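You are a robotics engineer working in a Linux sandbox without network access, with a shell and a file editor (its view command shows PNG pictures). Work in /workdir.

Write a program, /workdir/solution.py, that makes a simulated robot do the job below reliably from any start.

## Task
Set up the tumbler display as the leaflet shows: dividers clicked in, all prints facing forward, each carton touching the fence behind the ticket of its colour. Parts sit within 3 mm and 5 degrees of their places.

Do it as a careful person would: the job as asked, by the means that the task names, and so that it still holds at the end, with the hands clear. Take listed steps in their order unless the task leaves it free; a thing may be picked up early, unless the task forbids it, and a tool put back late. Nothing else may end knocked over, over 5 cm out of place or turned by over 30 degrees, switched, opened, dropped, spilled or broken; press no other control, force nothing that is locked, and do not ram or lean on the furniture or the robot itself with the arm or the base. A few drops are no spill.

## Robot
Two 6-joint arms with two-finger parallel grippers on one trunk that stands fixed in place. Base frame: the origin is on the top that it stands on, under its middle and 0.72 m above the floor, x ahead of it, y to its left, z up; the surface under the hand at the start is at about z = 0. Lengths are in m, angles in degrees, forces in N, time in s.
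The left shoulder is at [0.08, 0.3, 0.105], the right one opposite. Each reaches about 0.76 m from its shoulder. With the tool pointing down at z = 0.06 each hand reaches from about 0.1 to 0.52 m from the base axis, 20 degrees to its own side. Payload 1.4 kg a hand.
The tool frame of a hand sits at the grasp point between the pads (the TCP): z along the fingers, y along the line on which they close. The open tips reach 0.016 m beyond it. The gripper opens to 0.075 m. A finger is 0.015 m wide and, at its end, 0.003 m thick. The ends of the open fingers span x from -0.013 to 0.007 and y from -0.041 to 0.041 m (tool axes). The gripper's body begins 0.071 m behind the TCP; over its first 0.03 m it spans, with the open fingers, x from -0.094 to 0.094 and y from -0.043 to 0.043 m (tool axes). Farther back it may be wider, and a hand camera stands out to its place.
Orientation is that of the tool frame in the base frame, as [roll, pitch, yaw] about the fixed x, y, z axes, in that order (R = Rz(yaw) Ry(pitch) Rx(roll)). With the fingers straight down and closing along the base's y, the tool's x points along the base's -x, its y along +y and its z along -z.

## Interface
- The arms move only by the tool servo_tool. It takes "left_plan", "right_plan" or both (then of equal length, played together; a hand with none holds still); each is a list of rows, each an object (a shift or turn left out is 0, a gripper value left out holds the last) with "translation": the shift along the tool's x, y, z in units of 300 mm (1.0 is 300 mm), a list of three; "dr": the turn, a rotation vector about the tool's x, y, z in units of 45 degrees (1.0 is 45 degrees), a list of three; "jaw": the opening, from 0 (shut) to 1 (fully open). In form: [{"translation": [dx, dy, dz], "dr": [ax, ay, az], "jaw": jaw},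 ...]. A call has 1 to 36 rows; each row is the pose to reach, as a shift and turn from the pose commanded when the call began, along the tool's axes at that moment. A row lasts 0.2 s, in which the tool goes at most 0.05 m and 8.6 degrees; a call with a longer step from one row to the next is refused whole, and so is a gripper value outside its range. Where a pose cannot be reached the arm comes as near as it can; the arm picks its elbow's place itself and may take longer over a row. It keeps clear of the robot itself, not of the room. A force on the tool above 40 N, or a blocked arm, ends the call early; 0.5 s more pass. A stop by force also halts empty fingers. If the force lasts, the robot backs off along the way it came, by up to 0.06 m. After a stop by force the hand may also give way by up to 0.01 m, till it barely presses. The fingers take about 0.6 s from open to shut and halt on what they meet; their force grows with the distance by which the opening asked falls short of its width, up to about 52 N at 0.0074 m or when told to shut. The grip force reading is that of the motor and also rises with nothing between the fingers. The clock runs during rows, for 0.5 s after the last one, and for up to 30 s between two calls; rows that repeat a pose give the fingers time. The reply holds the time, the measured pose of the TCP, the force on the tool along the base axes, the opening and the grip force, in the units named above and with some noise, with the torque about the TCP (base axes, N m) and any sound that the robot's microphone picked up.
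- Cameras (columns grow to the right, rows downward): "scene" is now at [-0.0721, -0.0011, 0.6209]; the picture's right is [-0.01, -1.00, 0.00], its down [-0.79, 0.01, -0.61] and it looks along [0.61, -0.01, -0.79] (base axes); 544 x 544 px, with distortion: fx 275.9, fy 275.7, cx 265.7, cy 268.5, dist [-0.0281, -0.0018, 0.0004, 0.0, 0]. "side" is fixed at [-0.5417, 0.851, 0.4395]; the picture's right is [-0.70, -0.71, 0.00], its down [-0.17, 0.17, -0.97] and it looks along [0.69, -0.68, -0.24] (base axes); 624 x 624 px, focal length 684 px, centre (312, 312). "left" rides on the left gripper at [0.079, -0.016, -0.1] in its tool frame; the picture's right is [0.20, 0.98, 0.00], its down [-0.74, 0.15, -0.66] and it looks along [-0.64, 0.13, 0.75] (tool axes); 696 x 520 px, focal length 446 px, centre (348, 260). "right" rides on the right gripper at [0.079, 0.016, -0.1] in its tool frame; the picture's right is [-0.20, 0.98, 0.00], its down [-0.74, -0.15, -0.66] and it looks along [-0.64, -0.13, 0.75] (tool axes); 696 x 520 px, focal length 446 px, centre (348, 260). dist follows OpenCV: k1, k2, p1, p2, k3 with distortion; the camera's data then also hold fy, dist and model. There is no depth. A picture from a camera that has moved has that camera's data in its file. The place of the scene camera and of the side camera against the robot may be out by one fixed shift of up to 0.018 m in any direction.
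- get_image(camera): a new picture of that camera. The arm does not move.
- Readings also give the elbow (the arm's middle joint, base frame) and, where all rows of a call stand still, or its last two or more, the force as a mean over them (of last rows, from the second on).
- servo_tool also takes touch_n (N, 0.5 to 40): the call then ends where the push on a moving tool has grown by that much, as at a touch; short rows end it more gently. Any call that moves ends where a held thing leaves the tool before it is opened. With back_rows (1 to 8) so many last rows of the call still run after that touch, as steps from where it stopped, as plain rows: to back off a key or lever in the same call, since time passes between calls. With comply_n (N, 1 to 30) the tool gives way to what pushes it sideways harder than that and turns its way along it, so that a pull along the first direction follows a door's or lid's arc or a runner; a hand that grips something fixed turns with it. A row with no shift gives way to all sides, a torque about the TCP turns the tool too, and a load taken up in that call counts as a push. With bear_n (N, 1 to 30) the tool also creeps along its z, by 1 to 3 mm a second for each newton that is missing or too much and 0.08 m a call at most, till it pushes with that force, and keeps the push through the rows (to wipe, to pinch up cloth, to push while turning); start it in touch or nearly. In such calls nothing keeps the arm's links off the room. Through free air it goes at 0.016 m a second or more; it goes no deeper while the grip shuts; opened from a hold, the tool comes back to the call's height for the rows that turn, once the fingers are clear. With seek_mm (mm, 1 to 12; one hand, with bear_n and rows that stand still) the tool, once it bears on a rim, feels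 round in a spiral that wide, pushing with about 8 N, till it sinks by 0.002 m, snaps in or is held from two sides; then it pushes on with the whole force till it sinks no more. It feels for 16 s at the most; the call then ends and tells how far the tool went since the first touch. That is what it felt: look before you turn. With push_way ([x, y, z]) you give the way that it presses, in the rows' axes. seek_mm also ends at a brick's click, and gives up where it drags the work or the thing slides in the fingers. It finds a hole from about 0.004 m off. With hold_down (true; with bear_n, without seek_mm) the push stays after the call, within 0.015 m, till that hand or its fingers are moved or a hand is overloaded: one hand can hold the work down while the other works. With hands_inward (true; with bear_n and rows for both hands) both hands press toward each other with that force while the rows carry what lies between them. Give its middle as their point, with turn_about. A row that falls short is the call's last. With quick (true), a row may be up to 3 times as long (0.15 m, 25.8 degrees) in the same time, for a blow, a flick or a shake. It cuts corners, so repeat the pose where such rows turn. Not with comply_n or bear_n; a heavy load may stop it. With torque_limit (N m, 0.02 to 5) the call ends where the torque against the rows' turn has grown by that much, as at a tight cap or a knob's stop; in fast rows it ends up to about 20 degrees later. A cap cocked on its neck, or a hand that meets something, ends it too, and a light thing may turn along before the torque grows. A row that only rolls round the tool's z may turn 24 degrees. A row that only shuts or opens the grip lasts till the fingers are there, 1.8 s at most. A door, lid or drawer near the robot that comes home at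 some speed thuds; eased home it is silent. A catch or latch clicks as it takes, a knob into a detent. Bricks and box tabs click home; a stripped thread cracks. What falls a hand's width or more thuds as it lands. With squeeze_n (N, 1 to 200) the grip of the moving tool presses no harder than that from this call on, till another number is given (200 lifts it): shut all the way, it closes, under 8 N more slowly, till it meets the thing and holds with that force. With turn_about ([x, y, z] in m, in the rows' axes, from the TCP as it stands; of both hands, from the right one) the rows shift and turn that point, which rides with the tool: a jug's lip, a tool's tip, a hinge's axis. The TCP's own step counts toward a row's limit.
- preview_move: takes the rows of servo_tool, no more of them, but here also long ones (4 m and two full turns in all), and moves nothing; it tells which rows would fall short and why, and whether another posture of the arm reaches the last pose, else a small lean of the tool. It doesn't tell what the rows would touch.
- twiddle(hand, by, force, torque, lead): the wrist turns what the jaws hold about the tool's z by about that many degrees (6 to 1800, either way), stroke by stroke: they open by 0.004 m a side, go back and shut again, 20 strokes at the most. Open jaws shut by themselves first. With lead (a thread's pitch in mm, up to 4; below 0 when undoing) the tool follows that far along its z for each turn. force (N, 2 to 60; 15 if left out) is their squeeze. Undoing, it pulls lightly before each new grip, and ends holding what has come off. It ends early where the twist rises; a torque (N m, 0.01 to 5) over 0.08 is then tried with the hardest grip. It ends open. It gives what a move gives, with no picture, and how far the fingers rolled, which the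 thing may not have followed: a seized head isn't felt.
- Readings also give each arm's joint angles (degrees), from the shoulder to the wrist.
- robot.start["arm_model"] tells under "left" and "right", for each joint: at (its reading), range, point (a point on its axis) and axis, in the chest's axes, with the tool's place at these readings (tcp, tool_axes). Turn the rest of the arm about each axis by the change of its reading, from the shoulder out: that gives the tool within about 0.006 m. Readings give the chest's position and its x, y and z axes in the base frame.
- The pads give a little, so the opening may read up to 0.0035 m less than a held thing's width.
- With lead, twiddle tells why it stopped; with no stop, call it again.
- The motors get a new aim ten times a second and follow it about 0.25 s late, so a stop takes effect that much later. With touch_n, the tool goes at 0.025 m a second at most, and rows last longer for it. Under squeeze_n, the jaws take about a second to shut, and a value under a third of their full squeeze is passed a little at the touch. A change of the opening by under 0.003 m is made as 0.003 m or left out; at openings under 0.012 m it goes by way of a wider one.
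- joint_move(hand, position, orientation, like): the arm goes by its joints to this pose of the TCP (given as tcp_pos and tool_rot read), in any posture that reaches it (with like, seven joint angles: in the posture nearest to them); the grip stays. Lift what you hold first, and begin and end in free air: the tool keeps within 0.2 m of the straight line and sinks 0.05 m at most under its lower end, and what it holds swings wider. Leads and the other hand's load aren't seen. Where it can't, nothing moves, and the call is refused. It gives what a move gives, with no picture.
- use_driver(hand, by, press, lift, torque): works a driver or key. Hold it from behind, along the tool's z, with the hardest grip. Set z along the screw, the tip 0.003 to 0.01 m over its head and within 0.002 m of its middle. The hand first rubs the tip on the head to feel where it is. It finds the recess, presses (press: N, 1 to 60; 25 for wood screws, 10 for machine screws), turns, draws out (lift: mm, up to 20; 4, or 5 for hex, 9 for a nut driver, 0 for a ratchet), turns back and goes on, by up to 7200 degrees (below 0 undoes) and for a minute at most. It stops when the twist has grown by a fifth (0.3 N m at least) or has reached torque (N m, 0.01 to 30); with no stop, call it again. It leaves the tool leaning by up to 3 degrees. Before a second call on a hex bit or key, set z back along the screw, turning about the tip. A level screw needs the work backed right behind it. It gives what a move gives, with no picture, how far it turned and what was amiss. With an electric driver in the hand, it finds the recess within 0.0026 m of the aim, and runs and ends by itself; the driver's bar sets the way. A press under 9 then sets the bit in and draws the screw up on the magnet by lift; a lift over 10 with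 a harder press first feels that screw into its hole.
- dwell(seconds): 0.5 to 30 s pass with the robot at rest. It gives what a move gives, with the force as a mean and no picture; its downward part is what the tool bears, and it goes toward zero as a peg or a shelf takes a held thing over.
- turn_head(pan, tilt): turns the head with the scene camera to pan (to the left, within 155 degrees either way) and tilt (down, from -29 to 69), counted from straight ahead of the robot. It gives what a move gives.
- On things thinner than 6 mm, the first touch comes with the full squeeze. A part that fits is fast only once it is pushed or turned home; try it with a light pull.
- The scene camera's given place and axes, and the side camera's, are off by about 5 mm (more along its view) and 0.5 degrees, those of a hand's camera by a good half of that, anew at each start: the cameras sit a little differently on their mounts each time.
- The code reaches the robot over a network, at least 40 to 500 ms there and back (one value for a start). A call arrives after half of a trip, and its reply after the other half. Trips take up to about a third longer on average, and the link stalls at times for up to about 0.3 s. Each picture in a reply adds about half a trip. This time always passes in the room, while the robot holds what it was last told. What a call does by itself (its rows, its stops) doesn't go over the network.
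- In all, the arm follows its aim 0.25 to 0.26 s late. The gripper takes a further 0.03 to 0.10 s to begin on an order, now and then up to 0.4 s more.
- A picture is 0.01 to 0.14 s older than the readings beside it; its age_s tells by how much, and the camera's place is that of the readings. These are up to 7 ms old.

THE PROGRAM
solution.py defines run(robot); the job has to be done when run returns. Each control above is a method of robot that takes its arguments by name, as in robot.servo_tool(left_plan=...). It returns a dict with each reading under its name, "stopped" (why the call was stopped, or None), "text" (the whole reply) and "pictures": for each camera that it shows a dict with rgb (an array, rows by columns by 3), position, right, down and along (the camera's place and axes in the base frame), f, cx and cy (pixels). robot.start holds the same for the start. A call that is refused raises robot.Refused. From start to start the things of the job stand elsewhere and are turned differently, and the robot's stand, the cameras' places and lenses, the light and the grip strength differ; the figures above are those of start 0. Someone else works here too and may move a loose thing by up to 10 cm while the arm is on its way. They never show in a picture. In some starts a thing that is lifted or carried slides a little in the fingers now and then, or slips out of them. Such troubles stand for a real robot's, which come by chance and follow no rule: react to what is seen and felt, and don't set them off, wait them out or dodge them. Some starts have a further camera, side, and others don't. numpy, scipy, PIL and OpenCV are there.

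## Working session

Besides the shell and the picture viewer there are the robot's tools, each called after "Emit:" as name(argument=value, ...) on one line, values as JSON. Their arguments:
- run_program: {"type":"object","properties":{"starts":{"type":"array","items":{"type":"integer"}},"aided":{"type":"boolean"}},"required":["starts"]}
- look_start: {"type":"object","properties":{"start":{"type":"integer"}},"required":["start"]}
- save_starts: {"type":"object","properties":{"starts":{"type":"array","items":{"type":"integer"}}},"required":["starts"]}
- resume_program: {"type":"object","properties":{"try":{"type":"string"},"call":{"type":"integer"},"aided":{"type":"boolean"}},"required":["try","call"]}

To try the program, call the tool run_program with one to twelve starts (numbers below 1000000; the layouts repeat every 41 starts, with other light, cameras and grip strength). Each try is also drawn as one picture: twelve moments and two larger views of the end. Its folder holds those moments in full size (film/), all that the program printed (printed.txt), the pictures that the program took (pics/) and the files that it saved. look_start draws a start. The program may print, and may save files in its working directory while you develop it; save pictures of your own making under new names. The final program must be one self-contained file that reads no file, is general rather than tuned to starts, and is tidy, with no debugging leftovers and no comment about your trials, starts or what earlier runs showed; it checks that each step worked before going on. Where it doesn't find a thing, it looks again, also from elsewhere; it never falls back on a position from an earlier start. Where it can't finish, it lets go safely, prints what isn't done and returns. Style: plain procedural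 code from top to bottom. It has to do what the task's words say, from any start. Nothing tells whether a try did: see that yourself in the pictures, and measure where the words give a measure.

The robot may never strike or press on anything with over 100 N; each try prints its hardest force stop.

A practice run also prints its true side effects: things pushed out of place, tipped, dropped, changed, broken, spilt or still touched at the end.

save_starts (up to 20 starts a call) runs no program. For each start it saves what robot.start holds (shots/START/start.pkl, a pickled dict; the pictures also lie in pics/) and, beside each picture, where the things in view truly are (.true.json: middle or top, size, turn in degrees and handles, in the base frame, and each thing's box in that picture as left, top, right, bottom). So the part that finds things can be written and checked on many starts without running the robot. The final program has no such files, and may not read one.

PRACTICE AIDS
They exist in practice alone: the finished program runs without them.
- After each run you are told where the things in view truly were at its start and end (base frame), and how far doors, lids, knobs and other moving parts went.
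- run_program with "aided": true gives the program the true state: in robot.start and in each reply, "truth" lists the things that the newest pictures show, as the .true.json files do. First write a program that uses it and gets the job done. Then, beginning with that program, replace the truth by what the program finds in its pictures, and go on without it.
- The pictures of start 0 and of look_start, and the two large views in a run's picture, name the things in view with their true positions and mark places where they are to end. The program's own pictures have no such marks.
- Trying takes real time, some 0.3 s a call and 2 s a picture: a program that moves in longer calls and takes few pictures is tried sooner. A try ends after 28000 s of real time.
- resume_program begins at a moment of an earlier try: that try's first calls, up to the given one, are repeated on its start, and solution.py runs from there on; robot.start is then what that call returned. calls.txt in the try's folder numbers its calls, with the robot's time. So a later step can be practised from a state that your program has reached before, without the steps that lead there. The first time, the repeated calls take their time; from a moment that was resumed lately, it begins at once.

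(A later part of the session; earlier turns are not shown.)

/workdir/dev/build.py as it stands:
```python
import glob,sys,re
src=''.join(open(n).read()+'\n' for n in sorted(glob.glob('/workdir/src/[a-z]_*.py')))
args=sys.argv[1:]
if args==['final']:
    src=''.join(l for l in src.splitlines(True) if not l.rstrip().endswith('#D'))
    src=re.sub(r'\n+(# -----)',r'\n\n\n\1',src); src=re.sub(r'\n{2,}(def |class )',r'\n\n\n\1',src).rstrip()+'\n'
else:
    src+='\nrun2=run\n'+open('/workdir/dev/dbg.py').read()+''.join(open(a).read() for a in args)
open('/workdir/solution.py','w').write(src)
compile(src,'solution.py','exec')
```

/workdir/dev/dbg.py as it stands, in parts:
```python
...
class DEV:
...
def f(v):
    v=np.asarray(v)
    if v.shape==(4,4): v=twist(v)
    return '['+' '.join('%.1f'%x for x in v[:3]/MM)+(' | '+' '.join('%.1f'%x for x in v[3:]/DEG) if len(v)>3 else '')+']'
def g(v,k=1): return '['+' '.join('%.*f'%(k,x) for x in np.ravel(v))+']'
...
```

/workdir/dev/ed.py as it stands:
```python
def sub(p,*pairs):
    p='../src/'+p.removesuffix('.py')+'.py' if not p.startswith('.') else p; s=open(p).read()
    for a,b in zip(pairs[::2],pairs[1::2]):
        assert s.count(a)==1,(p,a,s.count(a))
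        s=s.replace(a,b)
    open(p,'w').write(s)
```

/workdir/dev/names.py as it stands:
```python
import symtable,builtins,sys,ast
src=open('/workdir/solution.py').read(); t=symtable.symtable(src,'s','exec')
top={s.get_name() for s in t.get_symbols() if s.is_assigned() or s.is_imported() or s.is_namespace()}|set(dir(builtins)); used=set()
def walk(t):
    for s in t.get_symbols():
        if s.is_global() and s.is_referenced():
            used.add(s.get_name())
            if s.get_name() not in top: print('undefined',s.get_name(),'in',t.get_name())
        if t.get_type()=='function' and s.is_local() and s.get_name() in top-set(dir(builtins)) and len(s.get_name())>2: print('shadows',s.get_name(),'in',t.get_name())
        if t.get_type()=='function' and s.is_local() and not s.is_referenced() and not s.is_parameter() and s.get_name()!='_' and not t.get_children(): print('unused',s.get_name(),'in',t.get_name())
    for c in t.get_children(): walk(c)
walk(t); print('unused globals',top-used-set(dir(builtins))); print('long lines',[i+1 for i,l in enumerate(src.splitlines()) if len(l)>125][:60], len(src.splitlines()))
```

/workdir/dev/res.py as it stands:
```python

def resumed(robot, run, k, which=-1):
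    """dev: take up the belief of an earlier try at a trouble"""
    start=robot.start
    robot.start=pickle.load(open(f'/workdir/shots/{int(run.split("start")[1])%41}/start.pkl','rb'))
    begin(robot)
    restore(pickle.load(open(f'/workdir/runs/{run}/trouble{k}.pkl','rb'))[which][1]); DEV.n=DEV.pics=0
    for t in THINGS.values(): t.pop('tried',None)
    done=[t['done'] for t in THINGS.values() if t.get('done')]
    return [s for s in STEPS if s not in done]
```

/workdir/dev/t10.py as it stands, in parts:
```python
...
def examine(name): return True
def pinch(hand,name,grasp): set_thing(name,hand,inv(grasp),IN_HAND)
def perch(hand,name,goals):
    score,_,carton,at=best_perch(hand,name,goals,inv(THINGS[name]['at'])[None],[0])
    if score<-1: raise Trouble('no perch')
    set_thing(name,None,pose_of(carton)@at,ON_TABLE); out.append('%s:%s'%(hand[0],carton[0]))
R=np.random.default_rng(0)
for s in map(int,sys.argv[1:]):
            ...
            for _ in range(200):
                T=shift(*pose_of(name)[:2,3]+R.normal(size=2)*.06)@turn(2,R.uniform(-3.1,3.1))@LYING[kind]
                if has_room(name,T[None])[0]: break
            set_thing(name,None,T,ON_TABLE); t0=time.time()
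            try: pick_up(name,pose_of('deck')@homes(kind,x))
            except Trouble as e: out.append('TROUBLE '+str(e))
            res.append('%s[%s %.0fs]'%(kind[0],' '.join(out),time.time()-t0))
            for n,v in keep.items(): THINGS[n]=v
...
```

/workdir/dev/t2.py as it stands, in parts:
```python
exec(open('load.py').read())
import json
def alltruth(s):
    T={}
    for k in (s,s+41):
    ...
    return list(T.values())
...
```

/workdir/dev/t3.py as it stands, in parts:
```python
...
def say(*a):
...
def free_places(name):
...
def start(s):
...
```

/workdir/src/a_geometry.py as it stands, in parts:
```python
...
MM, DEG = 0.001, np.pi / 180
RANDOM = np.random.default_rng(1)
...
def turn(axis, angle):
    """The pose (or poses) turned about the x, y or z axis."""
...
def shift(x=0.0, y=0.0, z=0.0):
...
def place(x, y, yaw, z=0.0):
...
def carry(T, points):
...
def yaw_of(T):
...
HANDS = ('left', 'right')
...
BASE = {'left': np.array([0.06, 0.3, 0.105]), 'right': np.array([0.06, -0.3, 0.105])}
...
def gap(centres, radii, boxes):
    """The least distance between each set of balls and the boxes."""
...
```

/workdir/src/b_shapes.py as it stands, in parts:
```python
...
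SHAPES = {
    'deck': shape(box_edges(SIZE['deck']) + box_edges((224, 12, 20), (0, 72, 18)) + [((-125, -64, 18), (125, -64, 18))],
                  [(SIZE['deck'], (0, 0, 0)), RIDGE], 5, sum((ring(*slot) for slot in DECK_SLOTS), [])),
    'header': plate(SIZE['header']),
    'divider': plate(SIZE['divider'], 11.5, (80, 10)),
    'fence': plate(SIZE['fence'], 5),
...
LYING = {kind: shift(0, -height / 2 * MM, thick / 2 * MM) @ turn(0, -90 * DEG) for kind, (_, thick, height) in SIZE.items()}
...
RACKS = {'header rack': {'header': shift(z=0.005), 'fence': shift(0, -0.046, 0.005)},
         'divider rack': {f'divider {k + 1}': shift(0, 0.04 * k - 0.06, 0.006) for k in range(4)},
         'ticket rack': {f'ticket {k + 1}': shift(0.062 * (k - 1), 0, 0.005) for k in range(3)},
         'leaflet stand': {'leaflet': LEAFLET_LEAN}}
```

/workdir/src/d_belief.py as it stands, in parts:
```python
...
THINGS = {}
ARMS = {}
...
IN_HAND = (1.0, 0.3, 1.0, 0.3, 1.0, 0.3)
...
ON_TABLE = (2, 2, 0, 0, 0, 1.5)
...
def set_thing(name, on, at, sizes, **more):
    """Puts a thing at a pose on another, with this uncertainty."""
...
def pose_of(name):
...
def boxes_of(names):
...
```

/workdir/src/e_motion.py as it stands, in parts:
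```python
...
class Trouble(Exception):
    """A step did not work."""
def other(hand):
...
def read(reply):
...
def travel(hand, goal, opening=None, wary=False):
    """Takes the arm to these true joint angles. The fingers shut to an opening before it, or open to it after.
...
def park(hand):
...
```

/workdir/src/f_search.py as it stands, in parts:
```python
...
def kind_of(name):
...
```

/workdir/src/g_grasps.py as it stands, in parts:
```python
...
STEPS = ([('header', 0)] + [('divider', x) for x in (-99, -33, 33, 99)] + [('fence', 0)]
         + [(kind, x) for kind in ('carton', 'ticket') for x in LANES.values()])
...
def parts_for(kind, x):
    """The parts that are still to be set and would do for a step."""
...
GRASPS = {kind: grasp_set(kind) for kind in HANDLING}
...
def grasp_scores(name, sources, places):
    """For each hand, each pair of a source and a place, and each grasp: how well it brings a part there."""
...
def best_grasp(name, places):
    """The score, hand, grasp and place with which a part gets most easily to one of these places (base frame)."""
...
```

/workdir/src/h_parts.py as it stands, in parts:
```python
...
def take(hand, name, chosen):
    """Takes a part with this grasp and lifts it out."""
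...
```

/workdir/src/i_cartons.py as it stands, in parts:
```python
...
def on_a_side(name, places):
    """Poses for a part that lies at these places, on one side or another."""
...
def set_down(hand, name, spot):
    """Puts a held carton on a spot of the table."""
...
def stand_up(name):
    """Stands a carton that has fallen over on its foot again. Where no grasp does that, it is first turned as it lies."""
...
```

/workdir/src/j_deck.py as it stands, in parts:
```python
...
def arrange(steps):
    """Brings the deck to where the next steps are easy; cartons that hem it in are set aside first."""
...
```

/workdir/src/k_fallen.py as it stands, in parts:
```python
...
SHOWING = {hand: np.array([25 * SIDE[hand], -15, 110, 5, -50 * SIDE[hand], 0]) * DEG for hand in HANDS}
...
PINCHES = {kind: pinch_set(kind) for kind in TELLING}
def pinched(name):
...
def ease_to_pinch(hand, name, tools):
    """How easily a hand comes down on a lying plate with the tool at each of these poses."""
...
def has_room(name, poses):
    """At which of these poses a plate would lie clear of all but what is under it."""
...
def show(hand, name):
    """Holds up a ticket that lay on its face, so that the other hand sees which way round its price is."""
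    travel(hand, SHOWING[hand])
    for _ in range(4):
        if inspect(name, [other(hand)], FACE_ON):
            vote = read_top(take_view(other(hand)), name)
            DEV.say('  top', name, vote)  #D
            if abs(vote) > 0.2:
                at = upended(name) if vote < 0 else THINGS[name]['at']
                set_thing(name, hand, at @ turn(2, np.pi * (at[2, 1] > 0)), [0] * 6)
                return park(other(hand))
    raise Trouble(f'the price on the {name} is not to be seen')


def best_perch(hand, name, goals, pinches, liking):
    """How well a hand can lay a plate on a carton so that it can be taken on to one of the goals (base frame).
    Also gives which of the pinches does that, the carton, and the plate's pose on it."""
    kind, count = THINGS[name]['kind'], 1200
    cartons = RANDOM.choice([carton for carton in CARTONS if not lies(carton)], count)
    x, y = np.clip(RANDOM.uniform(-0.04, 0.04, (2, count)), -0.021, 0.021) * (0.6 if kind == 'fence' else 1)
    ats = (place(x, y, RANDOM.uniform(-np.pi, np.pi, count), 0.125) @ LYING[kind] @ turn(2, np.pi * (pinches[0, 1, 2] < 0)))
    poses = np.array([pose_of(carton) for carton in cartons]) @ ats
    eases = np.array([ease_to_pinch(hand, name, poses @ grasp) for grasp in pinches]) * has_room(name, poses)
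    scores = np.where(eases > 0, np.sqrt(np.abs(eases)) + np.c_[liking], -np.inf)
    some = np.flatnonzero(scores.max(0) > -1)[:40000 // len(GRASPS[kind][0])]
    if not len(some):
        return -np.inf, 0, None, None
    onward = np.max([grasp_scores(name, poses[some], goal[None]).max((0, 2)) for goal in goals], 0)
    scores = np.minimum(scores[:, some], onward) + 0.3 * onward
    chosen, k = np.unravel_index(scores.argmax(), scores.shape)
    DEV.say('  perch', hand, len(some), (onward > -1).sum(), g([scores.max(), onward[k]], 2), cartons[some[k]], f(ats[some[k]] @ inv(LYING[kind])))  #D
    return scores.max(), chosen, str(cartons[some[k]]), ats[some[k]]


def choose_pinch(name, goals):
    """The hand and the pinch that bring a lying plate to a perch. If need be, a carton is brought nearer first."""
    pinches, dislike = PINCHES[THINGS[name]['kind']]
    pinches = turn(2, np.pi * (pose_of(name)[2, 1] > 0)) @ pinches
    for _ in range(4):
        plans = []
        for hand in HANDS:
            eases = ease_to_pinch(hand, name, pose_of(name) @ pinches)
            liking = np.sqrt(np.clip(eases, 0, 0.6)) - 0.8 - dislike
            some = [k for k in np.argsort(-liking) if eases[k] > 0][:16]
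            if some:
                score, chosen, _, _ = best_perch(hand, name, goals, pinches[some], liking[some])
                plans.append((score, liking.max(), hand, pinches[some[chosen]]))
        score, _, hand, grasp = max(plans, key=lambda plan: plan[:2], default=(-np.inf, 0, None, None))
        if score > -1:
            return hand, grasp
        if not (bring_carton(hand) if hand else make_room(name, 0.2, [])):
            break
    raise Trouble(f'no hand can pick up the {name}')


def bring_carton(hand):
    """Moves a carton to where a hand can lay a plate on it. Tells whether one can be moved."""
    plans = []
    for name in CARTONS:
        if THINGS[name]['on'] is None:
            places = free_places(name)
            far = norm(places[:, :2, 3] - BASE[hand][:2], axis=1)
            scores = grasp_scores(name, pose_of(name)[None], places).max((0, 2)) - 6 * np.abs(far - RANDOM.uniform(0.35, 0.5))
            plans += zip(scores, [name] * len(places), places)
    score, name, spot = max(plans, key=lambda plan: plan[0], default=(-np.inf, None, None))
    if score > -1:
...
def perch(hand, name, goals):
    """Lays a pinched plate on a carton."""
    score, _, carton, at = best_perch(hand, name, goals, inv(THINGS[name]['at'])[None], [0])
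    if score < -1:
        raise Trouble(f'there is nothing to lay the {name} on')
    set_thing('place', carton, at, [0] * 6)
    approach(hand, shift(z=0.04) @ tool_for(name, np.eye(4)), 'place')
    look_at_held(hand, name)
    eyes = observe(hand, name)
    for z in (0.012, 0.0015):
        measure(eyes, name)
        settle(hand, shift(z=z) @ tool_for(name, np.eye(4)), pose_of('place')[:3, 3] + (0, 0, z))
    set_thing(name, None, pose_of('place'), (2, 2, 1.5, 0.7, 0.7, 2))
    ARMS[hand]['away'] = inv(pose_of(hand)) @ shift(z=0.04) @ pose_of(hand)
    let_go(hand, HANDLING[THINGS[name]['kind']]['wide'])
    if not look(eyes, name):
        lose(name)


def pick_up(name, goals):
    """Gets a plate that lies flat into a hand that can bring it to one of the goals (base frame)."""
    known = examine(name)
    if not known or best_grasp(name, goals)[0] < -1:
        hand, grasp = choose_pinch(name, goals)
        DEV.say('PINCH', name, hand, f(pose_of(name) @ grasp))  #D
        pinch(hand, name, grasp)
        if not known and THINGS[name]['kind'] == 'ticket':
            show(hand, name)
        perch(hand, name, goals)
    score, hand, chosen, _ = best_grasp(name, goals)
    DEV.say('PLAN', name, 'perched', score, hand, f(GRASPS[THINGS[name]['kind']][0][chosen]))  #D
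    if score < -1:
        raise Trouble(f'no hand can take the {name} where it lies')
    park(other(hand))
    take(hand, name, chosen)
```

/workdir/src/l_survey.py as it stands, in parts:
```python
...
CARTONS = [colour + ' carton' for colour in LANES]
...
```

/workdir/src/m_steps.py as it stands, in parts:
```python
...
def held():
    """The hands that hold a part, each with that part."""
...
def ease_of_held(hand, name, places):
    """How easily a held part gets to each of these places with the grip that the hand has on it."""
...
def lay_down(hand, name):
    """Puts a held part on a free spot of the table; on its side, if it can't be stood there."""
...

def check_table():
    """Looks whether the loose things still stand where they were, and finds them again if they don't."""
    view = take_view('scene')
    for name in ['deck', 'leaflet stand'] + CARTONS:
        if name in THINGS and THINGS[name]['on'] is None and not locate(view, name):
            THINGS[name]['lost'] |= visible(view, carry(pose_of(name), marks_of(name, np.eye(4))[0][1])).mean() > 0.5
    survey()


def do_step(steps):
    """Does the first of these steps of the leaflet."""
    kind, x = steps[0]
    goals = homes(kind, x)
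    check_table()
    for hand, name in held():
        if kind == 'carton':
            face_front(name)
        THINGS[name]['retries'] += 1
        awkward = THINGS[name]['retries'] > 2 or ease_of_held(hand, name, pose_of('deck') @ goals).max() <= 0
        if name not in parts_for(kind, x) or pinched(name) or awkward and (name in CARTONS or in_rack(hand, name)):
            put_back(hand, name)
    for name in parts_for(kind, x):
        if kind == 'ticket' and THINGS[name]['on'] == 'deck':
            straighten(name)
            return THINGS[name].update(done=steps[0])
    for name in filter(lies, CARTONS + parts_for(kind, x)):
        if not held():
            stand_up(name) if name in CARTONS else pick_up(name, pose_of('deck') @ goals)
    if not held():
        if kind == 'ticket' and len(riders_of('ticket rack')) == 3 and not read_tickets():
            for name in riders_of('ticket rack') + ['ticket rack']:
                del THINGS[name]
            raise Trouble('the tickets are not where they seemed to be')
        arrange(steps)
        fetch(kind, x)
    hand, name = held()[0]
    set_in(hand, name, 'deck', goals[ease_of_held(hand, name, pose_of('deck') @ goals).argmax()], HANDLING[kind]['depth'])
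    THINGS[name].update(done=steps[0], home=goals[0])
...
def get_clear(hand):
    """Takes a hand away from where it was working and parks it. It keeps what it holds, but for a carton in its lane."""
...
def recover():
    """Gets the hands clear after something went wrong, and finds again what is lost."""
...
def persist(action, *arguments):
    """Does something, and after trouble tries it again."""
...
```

```bash
cd /workdir/dev; python3 - <<'E'
s=open('t10.py').read()
s=s.replace("""                T=shift(*pose_of(name)[:2,3]+R.normal(size=2)*.06)@turn(2,R.uniform(-3.1,3.1))@LYING[kind]
                if has_room(name,T[None])[0]: break
""","""                T=shift(*pose_of(name)[:2,3]+R.normal(size=2)*.05)@turn(2,yaw_of(pose_of(name))+R.normal()*.5+R.integers(2)*np.pi)@LYING[kind]
                solid=[n for n in THINGS if n!=name]; pts=SHAPES[kind]['points']
                if min(norm(T[:2,3]-BASE[h][:2]) for h in HANDS)<.13: continue
                if gap(carry(T,pts),0,boxes_of(solid))>.002: break
                T=shift(z=.021)@T; c=(T@inv(LYING[kind]))[:3,3]
                if gap(carry(T,pts),0,boxes_of(solid))>-.0005 and gap(c[None]-(0,0,.012),0,boxes_of(solid))<0: break
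""").replace("res.append('%s[%s","res.append(g(T[:3,3]/MM,0)+'%s[%s")
open('t10.py','w').write(s)
E
(timeout 550 python3 t10.py 0 2 4 6 8 10 12 14 > /tmp/a.txt 2>&1 & timeout 550 python3 t10.py 1 3 5 7 9 11 13 15 > /tmp/b.txt 2>&1; wait); cat /tmp/a.txt /tmp/b.txt | sed 's/TROUBLE no hand can//g'
```

```text
0 [325 217 23]d[t l:y l0.5 9s] [471 275 23]f[t l:y l0.7 8s] [291 -460 2]t[r:b l0.4 6s]
2 [277 -62 23]d[l:b r0.5 12s] [362 25 23]f[r:b r0.9 7s] [308 -692 2]t[ pick up the ticket 3 3s]
4 [189 104 23]d[r:p r0.3 6s] [325 176 23]f[t t t t  pick up the fence 20s] [279 -564 2]t[ pick up the ticket 3 3s]
6 [143 155 23]d[r:b l0.7 8s] [268 282 2]f[r:p l0.9 9s] [181 -457 2]t[r:b l0.4 7s]
8 [290 222 23]d[r:b l0.6 4s] [475 272 23]f[t l:p l0.6 8s] [248 -338 23]t[r:b l0.4 7s]
10 [303 216 23]d[t l:b l0.4 9s] [417 251 23]f[t l:b l0.9 11s] [251 -419 2]t[r:p l0.4 6s]
12 [464 218 23]d[l:b l0.4 3s] [657 236 23]f[ pick up the fence 0s] [3 -142 23]t[r:b r0.4 2s]
14 [247 27 23]d[r:p r0.3 2s] [348 99 23]f[r:y r0.7 3s] [87 -567 2]t[r:b r-0.3 3s]
1 [275 117 23]d[r:b l0.8 11s] [421 175 23]f[r:p r0.8 4s] [241 -560 2]t[r:y l0.4 6s]
3 [247 118 23]d[r:p r0.2 6s] [325 176 23]f[t t t t  pick up the fence 21s] [279 -564 2]t[ pick up the ticket 3 3s]
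5 [276 422 23]d[ pick up the divider 1 0s] [472 413 23]f[l:y l0.2 0s] [248 -238 23]t[l:p l0.4 5s]
7 [303 216 23]d[t l:y l0.3 10s] [417 251 23]f[t l:b l0.6 11s] [251 -419 2]t[r:b l0.4 3s]
9 [298 251 23]d[TROUBLE no perch 0s] [449 292 23]f[t l:b r0.3 8s] [336 -306 2]t[r:b r0.2 3s]
11 [234 65 23]d[r:y r0.4 6s] [436 136 23]f[r:y r0.8 6s] [181 -578 2]t[ pick up the ticket 3 4s]
13 [287 255 23]d[r:b l0.4 5s] [492 336 23]f[t l:y l0.6 8s] [191 -378 2]t[r:b l0.4 4s]
15 [204 -42 23]d[r:p r0.4 4s] [304 24 23]f[r:p r0.5 4s] [160 -518 2]t[r:b r-0.0 4s]
```

```bash
cd /workdir/dev; python3 - <<'E'
from ed import sub
sub('k_fallen',"kind, count = THINGS[name]['kind'], 1200","kind, count = THINGS[name]['kind'], 1000 + 4000 // len(pinches)",
"""    onward = np.max([grasp_scores(name, poses[some], goal[None]).max((0, 2)) for goal in goals], 0)
""","""    onward = onward_scores(name, poses[some], goals).max((0, 2))
""",
"def best_perch(",'''def onward_scores(name, poses, goals):
    """For each hand, each of these poses of a plate and each grasp: how well it brings the plate to one of the goals
    (base frame), or else back to its rack."""
    slots = [pose_of(rack) @ slots[name] @ turn(2, [0, np.pi]) for rack, slots in RACKS.items() if name in slots][0]
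    scores = [grasp_scores(name, poses, place[None]) for place in (*goals, *slots)]
    return np.maximum(np.max(scores[:-2], 0), np.max(scores[-2:], 0) - 0.2)


def best_perch(''',
"[:40000 // len(GRASPS[kind][0])]","[:25000 // len(GRASPS[kind][0])]",
"""    score, _, carton, at = best_perch(hand, name, goals, inv(THINGS[name]['at'])[None], [0])
""","""    plans = [best_perch(hand, name, goals, inv(THINGS[name]['at'])[None], [0]) for _ in range(2)]
    score, _, carton, at = max(plans, key=lambda plan: plan[0])
""",
"if not known or best_grasp(name, goals)[0] < -1:","if not known or onward_scores(name, pose_of(name)[None], goals).max() < -1:",
"""    score, hand, chosen, _ = best_grasp(name, goals)
    DEV.say('PLAN', name, 'perched', score, hand, f(GRASPS[THINGS[name]['kind']][0][chosen]))  #D
    if score < -1:
        raise Trouble(f'no hand can take the {name} where it lies')
    park(other(hand))
    take(hand, name, chosen)
""","""    scores = onward_scores(name, pose_of(name)[None], goals)[:, 0]
    k, chosen = np.unravel_index(scores.argmax(), scores.shape)
    DEV.say('PLAN', name, 'perched', scores.max(), HANDS[k], f(GRASPS[THINGS[name]['kind']][0][chosen]))  #D
    if scores.max() < -1:
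        raise Trouble(f'no hand can take the {name} where it lies')
    park(other(HANDS[k]))
    take(HANDS[k], name, chosen)
""")
sub('m_steps',"""    for name in filter(lies, CARTONS + parts_for(kind, x)):
        if not held():
            stand_up(name) if name in CARTONS else pick_up(name, pose_of('deck') @ goals)
    if not held():
        if kind""","""    if not held():
        for name in filter(lies, CARTONS):
            stand_up(name)
        if kind""",
"""    check_table()
    for hand, name in held():
        if kind == 'carton':""","""    check_table()
    for hand, name in held():
        if pinched(name):
            lay_down(hand, name)
    for name in filter(lies, parts_for(kind, x)):
        if kind in PINCHES and not held():
            pick_up(name, pose_of('deck') @ goals)
    for hand, name in held():
        if kind == 'carton':""",
"pinched(name) or awkward and","awkward and")
s=open('t10.py').read()
s=s.replace("""    score,_,carton,at=best_perch(hand,name,goals,inv(THINGS[name]['at'])[None],[0])""","""    score,_,carton,at=max([best_perch(hand,name,goals,inv(THINGS[name]['at'])[None],[0]) for _ in range(2)],key=lambda p:p[0])""")
open('t10.py','w').write(s)
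E
(V=1 timeout 550 python3 t10.py 2 4 > /tmp/a.txt 2>&1 & V=1 timeout 550 python3 t10.py 3 9 11 > /tmp/b.txt 2>&1; wait); cat /tmp/a.txt /tmp/b.txt | sed 's/TROUBLE no hand can//g' | grep 'perch\|^[0-9]' | cut -c1-200
```

```text
  perch left 162 57 [0.77 0.68] blue carton [-21.0 21.0 125.0 | 0.0 0.0 -78.2]
  perch right 162 39 [0.62 0.48] yellow carton [10.9 21.0 125.0 | 0.0 -0.0 -87.9]
  perch left 162 72 [0.89 0.68] blue carton [-21.0 17.9 125.0 | 0.0 0.0 -71.7]
  perch left 162 77 [0.89 0.68] blue carton [-20.1 21.0 125.0 | -0.0 -0.0 -77.8]
PLAN divider 2 perched 0.6831490929705215 right [-24.0 0.0 37.2 | -179.6 0.0 11.8]
  perch right 87 43 [0.92 0.72] pink carton [-12.6 -1.6 125.0 | -0.0 0.0 -27.1]
  perch right 87 38 [1.02 0.90] blue carton [12.6 0.6 125.0 | 0.0 -0.0 -55.5]
  perch right 87 40 [1.06 0.86] blue carton [12.6 1.8 125.0 | -0.0 -0.0 -48.0]
PLAN fence perched 0.8581632653061224 right [-66.0 0.0 31.0 | -173.9 0.0 46.6]
  perch right 219 0 [-inf -inf] blue carton [-11.1 -21.0 125.0 | -0.0 -0.0 -102.0]
2 [275 -83 23]d[l:b r0.7 23s] [421 -25 23]f[r:b r0.9 8s] [241 -760 2]t[ pick up the ticket 3 5s]
  perch right 162 8 [0.52 0.40] pink carton [-21.0 -21.0 125.0 | 0.0 0.0 41.4]
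  perch right 162 9 [0.45 0.35] pink carton [-21.0 21.0 125.0 | 0.0 -0.0 38.6]
  perch right 162 11 [0.40 0.30] pink carton [-21.0 -1.5 125.0 | -0.0 0.0 42.9]
PLAN divider 1 perched 0.3472262118066664 right [-24.0 0.0 36.4 | 178.5 -0.0 23.5]
  perch right 219 0 [-inf -inf] pink carton [21.0 21.0 125.0 | -0.0 0.0 54.0]
4 [201 96 23]d[r:p r0.3 12s] [312 175 23]f[t t t t  pick up the fence 23s] [258 -542 2]t[ pick up the ticket 3 5s]
  perch right 162 2 [0.22 0.17] pink carton [-21.0 -21.0 125.0 | -0.0 0.0 10.5]
  perch right 162 3 [0.48 0.37] blue carton [21.0 21.0 125.0 | 0.0 -0.0 -21.5]
  perch right 162 4 [0.16 0.12] blue carton [21.0 21.0 125.0 | 0.0 -0.0 -14.9]
PLAN divider 1 perched 0.37184577346778885 left [24.0 0.0 36.4 | -0.0 -165.0 -0.0]
  perch right 87 9 [0.46 0.44] pink carton [12.6 -12.6 125.0 | -0.0 -0.0 38.2]
  perch right 87 13 [0.64 0.49] pink carton [0.7 -12.6 125.0 | -0.0 0.0 58.8]
  perch right 87 13 [0.63 0.48] pink carton [12.6 -12.2 125.0 | 0.0 -0.0 71.8]
PLAN fence perched 0.4932806051296066 right [-82.5 0.0 31.7 | -176.5 0.0 35.1]
  perch right 219 0 [-inf -inf] yellow carton [8.1 -7.7 125.0 | -0.0 0.0 -49.4]
3 [225 27 23]d[r:b l0.4 12s] [371 125 23]f[r:p r0.5 6s] [191 -610 2]t[ pick up the ticket 3 5s]
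  perch left 7 0 [-inf -inf] blue carton [7.3 18.9 125.0 | 0.0 0.0 36.6]
  perch left 82 2 [-0.09 -0.07] blue carton [21.0 16.7 125.0 | 0.0 -0.0 56.4]
  perch left 162 1 [-0.10 -0.08] yellow carton [-17.9 21.0 125.0 | 0.0 -0.0 4.4]
  perch left 162 1 [-0.08 -0.06] yellow carton [-13.7 21.0 125.0 | 0.0 -0.0 -0.8]
PLAN divider 2 perched -0.06279571551227578 right [-24.0 0.0 35.7 | 176.5 -0.0 35.1]
  perch left 61 32 [0.63 0.94] pink carton [7.3 9.7 125.0 | 0.0 0.0 155.8]
  perch left 70 20 [0.75 0.94] pink carton [-12.6 5.7 125.0 | -0.0 0.0 159.0]
  perch left 77 33 [0.80 0.94] pink carton [-12.6 3.0 125.0 | -0.0 -0.0 158.5]
PLAN fence perched 0.9368167775142641 left [66.0 0.0 33.2 | 0.0 172.5 0.0]
  perch right 219 5 [-0.17 -0.13] pink carton [13.4 -21.0 125.0 | 0.0 -0.0 -149.1]
  perch right 219 16 [0.32 0.25] blue carton [-3.9 21.0 125.0 | -0.0 -0.0 -57.4]
  perch right 219 8 [0.39 0.30] blue carton [2.9 21.0 125.0 | -0.0 0.0 -51.2]
PLAN ticket 3 perched 0.30236984637321224 right [-6.0 0.0 34.0 | -173.9 0.0 46.6]
9 [327 238 23]d[t l:y r-0.1 40s] [412 325 23]f[t l:p l0.9 20s] [358 -392 2]t[r:b r0.3 11s]
  perch right 162 15 [0.53 0.41] yellow carton [21.0 -21.0 125.0 | -0.0 0.0 -67.7]
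  perch right 162 14 [0.88 0.68] blue carton [-21.0 21.0 125.0 | -0.0 -0.0 116.3]
  perch right 162 20 [0.87 0.67] blue carton [-21.0 21.0 125.0 | -0.0 -0.0 129.1]
PLAN divider 2 perched 0.6760496284781121 left [24.0 -0.0 38.0 | -180.0 0.0 0.0]
  perch right 87 33 [0.40 0.76] yellow carton [9.7 12.6 125.0 | -0.0 -0.0 -36.1]
  perch right 87 29 [1.09 0.84] yellow carton [4.8 -12.6 125.0 | -0.0 -0.0 -34.9]
  perch right 87 30 [1.05 0.80] yellow carton [12.6 -12.6 125.0 | 0.0 -0.0 -41.0]
PLAN fence perched 0.8350169520514814 right [66.0 0.0 31.7 | 0.0 157.5 0.0]
  perch right 219 9 [-0.00 -0.00] pink carton [21.0 -21.0 125.0 | 0.0 -0.0 178.3]
  perch right 219 3 [0.11 0.08] pink carton [21.0 -21.0 125.0 | 0.0 0.0 165.2]
  perch right 219 5 [0.20 0.15] pink carton [21.0 -21.0 125.0 | -0.0 0.0 170.9]
PLAN ticket 3 perched 0.15212437091188902 right [-6.0 0.0 32.8 | -166.3 0.0 68.9]
11 [243 105 23]d[r:b l0.7 5s] [368 232 2]f[r:y r0.8 6s] [281 -507 2]t[r:p r0.2 11s]
```

```bash
cd /workdir/dev; cat top.py | head -30; cat > t12.py <<'E'
exec(open("t3.py").read().split("\nif __name__")[0])
start(4)
for i in range(5): do_step(STEPS[i:])
arrange(STEPS[5:])
for n in ['deck','header rack','divider rack','ticket rack','leaflet']+CARTONS: print(n,f(pose_of(n)))
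for n in CARTONS:
    P=free_places(n); sc=grasp_scores(n,pose_of(n)[None],P).max((0,2)); far=norm(P[:,:2,3]-BASE['left'][:2],axis=1)
    for k in np.argsort(far+9*(sc<-1))[:4]: print(n,f(P[k]),round(far[k],2),sc[k])
E
python3 t12.py
```

```text
def topview(extra=[],txt=''):
    S=420; im=np.full((int(S*.85),int(S*1.5),3),255,'u1')
    def px(p): return np.c_[(0.75-p[:,1])*S,(0.8-p[:,0])*S].astype(np.int32)
    def dbox(b,col,th=1):
        T=inv(b[0]); h=b[1]; c=carry(T,np.array([[a*h[0],c*h[1],0] for a,c in ((-1,-1),(1,-1),(1,1),(-1,1))])); cv2.polylines(im,[px(c)],True,col,th,cv2.LINE_AA)
    for b in obstacles()[1:]: dbox(b,(0,0,0))
    for h in HANDS: dbox(box(shift(*BASE[h][:2]),(170,170,100)),(128,128,128))
    for T,col in extra:
        for part in SHAPES['deck']['blocks']: dbox(box(T,*part),col)
    cv2.putText(im,txt,(5,20),0,.6,(0,0,255),1,cv2.LINE_AA)
    return im
def montage(ims,c=3):
    while len(ims)%c: ims.append(ims[0]*0)
    cv2.imwrite('/workdir/pics/a.png',np.vstack([np.hstack(ims[i:i+c]) for i in range(0,len(ims),c)]))
deck [254.0 -107.0 0.0 | 0.0 0.0 173.0]
header rack [384.0 150.0 0.0 | 0.0 0.0 -90.0]
divider rack [210.0 120.0 0.0 | 0.0 0.0 0.0]
ticket rack [170.0 -430.0 0.0 | 0.0 0.0 -90.0]
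leaflet [418.1 -131.3 0.0 | -23.8 23.0 -85.8]
yellow carton [305.0 -434.0 0.0 | 0.0 0.0 102.0]
pink carton [394.0 -466.0 0.0 | 0.0 0.0 38.0]
blue carton [232.0 -312.0 0.0 | 0.0 0.0 113.0]
yellow carton [245.0 344.5 0.0 | 0.0 0.0 162.8] 0.19 -0.043131665943831304
yellow carton [320.6 -386.2 0.0 | 0.0 0.0 66.8] 0.73 1.062233583565523
yellow carton [328.8 -383.8 0.0 | 0.0 0.0 118.6] 0.73 1.0581632653061224
yellow carton [317.0 -393.1 0.0 | 0.0 0.0 43.7] 0.74 1.0554249838213021
pink carton [418.0 -417.3 0.0 | 0.0 0.0 -55.1] 0.8 0.8327599345476057
pink carton [423.4 -421.4 0.0 | -0.0 -0.0 -178.8] 0.81 0.3900518584556656
pink carton [465.0 -418.9 0.0 | 0.0 0.0 75.8] 0.83 1.0983418367346938
pink carton [423.5 -445.9 0.0 | 0.0 0.0 -69.3] 0.83 0.8327599345476057
blue carton [252.8 -286.6 0.0 | -0.0 -0.0 -104.0] 0.62 0.6025192553630279
blue carton [279.2 -282.4 0.0 | -0.0 -0.0 -161.3] 0.62 0.8529758404331709
blue carton [284.2 -281.8 0.0 | 0.0 0.0 38.4] 0.62 0.5331940778303315
blue carton [291.3 -286.2 0.0 | -0.0 -0.0 -158.5] 0.63 0.8529758404331709
```

```bash
cd /workdir/dev; python3 - <<'E'
from ed import sub
import re
s=open('../src/k_fallen.py').read()
a=s.index('def choose_pinch'); b=s.index('def perch(')
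s=s[:a]+'''def choose_pinch(name, goals):
    """The hand and the pinch for a lying plate: if it can be, one that brings it to a perch."""
    pinches, dislike = PINCHES[THINGS[name]['kind']]
    pinches, plans = turn(2, np.pi * (pose_of(name)[2, 1] > 0)) @ pinches, []
    for hand in HANDS:
        eases = ease_to_pinch(hand, name, pose_of(name) @ pinches)
        liking = np.sqrt(np.clip(eases, 0, 0.6)) - 0.8 - dislike
        some = [k for k in np.argsort(-liking) if eases[k] > 0][:16]
        if some:
            score, chosen, _, _ = best_perch(hand, name, goals, pinches[some], liking[some])
            plans.append((score, liking[some[0]] + RANDOM.uniform(0, 0.3), hand, pinches[some[chosen]]))
    if not plans:
        raise Trouble(f'no hand can pinch the {name}')
    return max(plans, key=lambda plan: plan[:2])[2:]


def pass_on(hand, name):
    """Lays a pinched plate on the table or the dividers' rack; if it can be, where the other hand can pinch it."""
    x, y, yaw = RANDOM.uniform(-1, 1, (3, 1500))
    places = np.concatenate([place(0.27 + 0.19 * x, 0.3 * y, np.pi * yaw),
                             pose_of('divider rack') @ place(0.03 * x, 0.055 * y, np.pi * yaw, 0.0155)[:300]])
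    poses = on_a_side(name, places)
    eases = ease_of_held(hand, name, poses)
    if eases.max() <= 0:
        raise Trouble(f'there is no room to lay the {name} down')
    poses, eases, pinches = poses[eases > 0], eases[eases > 0], PINCHES[THINGS[name]['kind']][0]
    theirs = ease_to_pinch(other(hand), name, (places[:, None] @ LYING[kind_of(name)])[keep] @ pinches).max(1)
    set_down(hand, name, poses[(np.minimum(eases, theirs) + 0.2 * eases).argmax()])


'''+s[b:]
s=s.replace("""    poses, eases, pinches = poses[eases > 0], eases[eases > 0], PINCHES[THINGS[name]['kind']][0]
    theirs = ease_to_pinch(other(hand), name, (places[:, None] @ LYING[kind_of(name)])[keep] @ pinches).max(1)
    set_down(hand, name, poses[(np.minimum(eases, theirs) + 0.2 * eases).argmax()])
""","""    some, kind = np.flatnonzero(eases > 0), THINGS[name]['kind']
    theirs = ease_to_pinch(other(hand), name, places[some, None] @ LYING[kind] @ PINCHES[kind][0]).max(1)
    DEV.say('  pass on', len(some), (theirs > 0).sum())  #D
    set_down(hand, name, poses[some[(np.minimum(eases[some], theirs) + 0.2 * eases[some]).argmax()]])
""")
a=s.index('def pick_up')
s=s[:a]+'''def pick_up(name, goals):
    """Gets a plate that lies flat into a hand that can bring it to one of the goals (base frame), or to its rack."""
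    known = examine(name)
    for _ in range(5):
        scores = onward_scores(name, pose_of(name)[None], goals)[:, 0]
        if known and scores.max() > -1:
            k, chosen = np.unravel_index(scores.argmax(), scores.shape)
            DEV.say('PLAN', name, 'perched', scores.max(), HANDS[k], f(GRASPS[THINGS[name]['kind']][0][chosen]))  #D
            park(other(HANDS[k]))
            return take(HANDS[k], name, chosen)
        hand, grasp = choose_pinch(name, goals)
        DEV.say('PINCH', name, hand, f(pose_of(name) @ grasp))  #D
        pinch(hand, name, grasp)
        if not known and THINGS[name]['kind'] == 'ticket':
            known = show(hand, name)
        perch(hand, name, goals)
        known = known or examine(name)
    raise Trouble(f'no hand can take the {name} by its faces')
'''
open('../src/k_fallen.py','w').write(s)
sub('k_fallen','''        raise Trouble(f'there is nothing to lay the {name} on')
''','''        return pass_on(hand, name)
''','"""Lays a pinched plate on a carton."""','"""Lays a pinched plate on a carton, or else passes it on."""',
'''so that the other hand sees which way round its price is."""''','''so that the other hand sees which way round its price is.
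    Tells whether it did."""''',
"""                return park(other(hand))
    raise Trouble(f'the price on the {name} is not to be seen')
""","""                break
    park(other(hand))
    return abs(vote) > 0.2
""","""    travel(hand, SHOWING[hand])
""","""    travel(hand, SHOWING[hand])
    vote = 0
""")
sub('m_steps',"""        if pinched(name):
            lay_down(hand, name)
""","""        if pinched(name):
            pass_on(hand, name)
""")
s=open('t10.py').read()
s=s.replace("if score<-1: raise Trouble('no perch')","if score<-1: return pass_on(hand,name)").replace("R=np.random","def set_down(hand,name,spot): set_thing(name,None,spot,ON_TABLE); out.append(hand[0]+'p')\nR=np.random").replace("set_thing(name,hand,inv(grasp),IN_HAND)","set_thing(name,hand,inv(grasp),IN_HAND); ARMS[hand]['away']=np.eye(4)")
open('t10.py','w').write(s)
E
(timeout 570 python3 t10.py 0 4 2 6 8 10 12 14 > /tmp/a.txt 2>&1 & timeout 570 python3 t10.py 1 3 5 7 9 11 13 15 > /tmp/b.txt 2>&1; wait); cat /tmp/a.txt /tmp/b.txt | sed 's/TROUBLE no hand can//g'
```

```text
0 [325 217 23]d[lp r:p l0.6 20s] [471 275 23]f[lp r:p l0.9 28s] [291 -460 2]t[r:b l0.4 22s]
4 [201 96 23]d[r:p r0.3 8s] [312 175 23]f[lp r:p r0.7 7s] [258 -542 2]t[rp rp rp rp rp  take the ticket 3 by its faces 100s]
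2 [243 -45 23]d[l:b r0.7 24s] [368 82 2]f[r:y r0.7 14s] [281 -657 2]t[rp rp r:b r-0.2 42s]
6 [140 122 23]d[r:y l0.4 10s] [325 172 23]f[lp r:p l0.9 21s] [98 -438 23]t[r:b l0.3 16s]
8 [384 109 23]d[r:b l0.8 30s] [473 325 23]f[lp r:p r0.9 12s] [251 -419 2]t[r:b l0.4 25s]
10 [258 103 23]d[r:p l0.7 25s] [449 292 23]f[lp r:y r0.7 10s] [336 -306 2]t[r:b r0.4 9s]
1 [275 117 23]d[r:b l0.8 22s] [421 175 23]f[r:p r0.8 10s] [241 -560 2]t[r:p r0.2 21s]
3 [247 118 23]d[r:p r0.0 8s] [325 176 23]f[lp r:p r0.5 6s] [279 -564 2]t[rp rp rp rp lp  take the ticket 3 by its faces 72s]
5 [276 422 23]d[ pinch the divider 1 0s] [472 413 23]f[l:y l0.6 7s] [248 -238 23]t[l:y l0.4 15s]
7 [303 216 23]d[lp r:y l0.6 12s] [417 251 23]f[lp r:y l1.0 29s] [251 -419 2]t[r:b l0.4 18s]
9 [298 251 23]d[l:b r-0.1 1s] [449 292 23]f[lp r:p r0.9 12s] [336 -306 2]t[r:b r0.2 14s]
11 [234 65 23]d[r:b l0.5 12s] [436 136 23]f[r:y r0.8 15s] [181 -578 2]t[r:p r0.1 20s]
13 [287 255 23]d[r:b l0.5 10s] [492 336 23]f[lp r:b l0.9 29s] [191 -378 2]t[r:b l0.4 22s]
15 [204 -42 23]d[r:p r0.4 7s] [304 24 23]f[r:p r0.6 9s] [160 -518 2]t[r:p r0.1 16s]
```

```bash
cd /workdir/dev; grep -c turn_head ../runs/043_start252/calls.txt ../runs/043_start282/calls.txt; sed -n 458,462p ../runs/043_start252/calls.txt | cut -c1-150;  sed -n 407,411p ../runs/043_start282/calls.txt | cut -c1-150
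cat > exp5.py <<'E'
def run2(robot):
    steps=resumed(robot,RUN,1)
    print(steps)
    THINGS['fence']['seat']=('header rack',RACKS['header rack']['fence'])
    THINGS['fence']['lost']=True
    recover()
    persist(do_step, steps)
    for hand in HANDS: get_clear(hand)
E
echo "RUN='043_start252'" > /tmp/r.py; python3 build.py res.py /tmp/r.py exp5.py; python3 names.py | grep -v 'shadows\|unused . \|unused .* in \|long' | head
```

```text
../runs/043_start252/calls.txt:4
../runs/043_start282/calls.txt:0
458 839.0 s servo_tool
459 839.3 s get_image
460 841.2 s servo_tool
461 842.8 s servo_tool
462 844.8 s servo_tool
407 614.6 s servo_tool
408 614.8 s get_image
409 616.7 s servo_tool
410 618.1 s servo_tool
411 619.8 s servo_tool
unused globals {'grasp_set', '_', 'pinch_set', 'time', 'os', 'setup_truth'}
```

```bash
cd /workdir/dev; grep -n turn_head ../runs/043_start252/calls.txt; sed -n 455,468p ../runs/043_start252/calls.txt | cut -c1-150 | tr '\n' ';'
```

```text
6:6 23.1 s turn_head
8:8 26.1 s turn_head
9:9 27.8 s turn_head
11:11 30.6 s turn_head
455 833.8 s servo_tool;456 836.8 s servo_tool;457 837.1 s get_image;458 839.0 s servo_tool;459 839.3 s get_image;460 841.2 s servo_tool;461 842.8 s servo_tool;462 844.8 s servo_tool;463 845.1 s get_image;464 846.2 s servo_tool;465 847.9 s servo_tool;466 849.9 s servo_tool;467 854.2 s servo_tool;468 854.5 s get_image;
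```

Emit:
resume_program(try="043_start252", call=464, aided=true)

```text
start 252: the program ran to its end; ended at 1391 s after 211 calls; force stops 0; side effects: none; picture: runs/044_start252/film.png
truly, at the start (base frame, m): display deck middle [0.28, -0.102, 0.019], turned -59.0 degrees; front fence middle [0.288, 0.2, 0.023], turned -90.0 degrees; header board middle [0.334, 0.2, 0.1], turned -90.0 degrees; little tumbler carton middle [0.219, -0.387, 0.063], turned 109.0 degrees; yellow price ticket middle [0.12, -0.38, 0.024], turned -90.0 degrees; little tumbler carton middle [0.31, -0.411, 0.063], turned -177.0 degrees; pink price ticket middle [0.12, -0.442, 0.024], turned -90.0 degrees; little tumbler carton middle [0.178, -0.304, 0.063], turned 94.0 degrees; blue price ticket middle [0.12, -0.318, 0.024], turned -90.0 degrees; lane divider middle [0.16, 0.23, 0.034], turned -90.0 degrees; lane divider middle [0.16, 0.19, 0.034], turned -90.0 degrees; lane divider middle [0.16, 0.15, 0.034], turned -90.0 degrees; lane divider middle [0.16, 0.11, 0.034], turned -90.0 degrees; tumbler shipping case middle [0.55, 0.41, 0.068], turned -87.0 degrees
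truly, at the end (base frame, m): display deck middle [0.282, -0.199, 0.019], turned 135.0 degrees; front fence middle [0.445, -0.415, 0.002], turned 166.0 degrees; header board middle [0.232, -0.25, 0.102], turned 135.0 degrees; little tumbler carton middle [0.219, -0.387, 0.063], turned 109.0 degrees; yellow price ticket middle [0.12, -0.38, 0.024], turned -90.0 degrees; little tumbler carton middle [0.31, -0.411, 0.063], turned -177.0 degrees; pink price ticket middle [0.12, -0.442, 0.024], turned -90.0 degrees; little tumbler carton middle [0.303, -0.57, 0.063], turned -150.0 degrees; blue price ticket middle [0.12, -0.318, 0.024], turned -90.0 degrees; lane divider middle [0.205, -0.135, 0.036], turned -44.0 degrees; lane divider middle [0.252, -0.182, 0.036], turned 135.0 degrees; lane divider middle [0.346, -0.274, 0.036], turned 135.0 degrees; lane divider middle [0.299, -0.228, 0.036], turned 135.0 degrees
ion.py", line 2741, in run2
    persist(do_step, steps)
    ~~~~~~~^^^^^^^^^^^^^^^^
  File "solution.py", line 2573, in persist
    raise Trouble(last)
<run_path>.Trouble: no hand can pinch the fence
```

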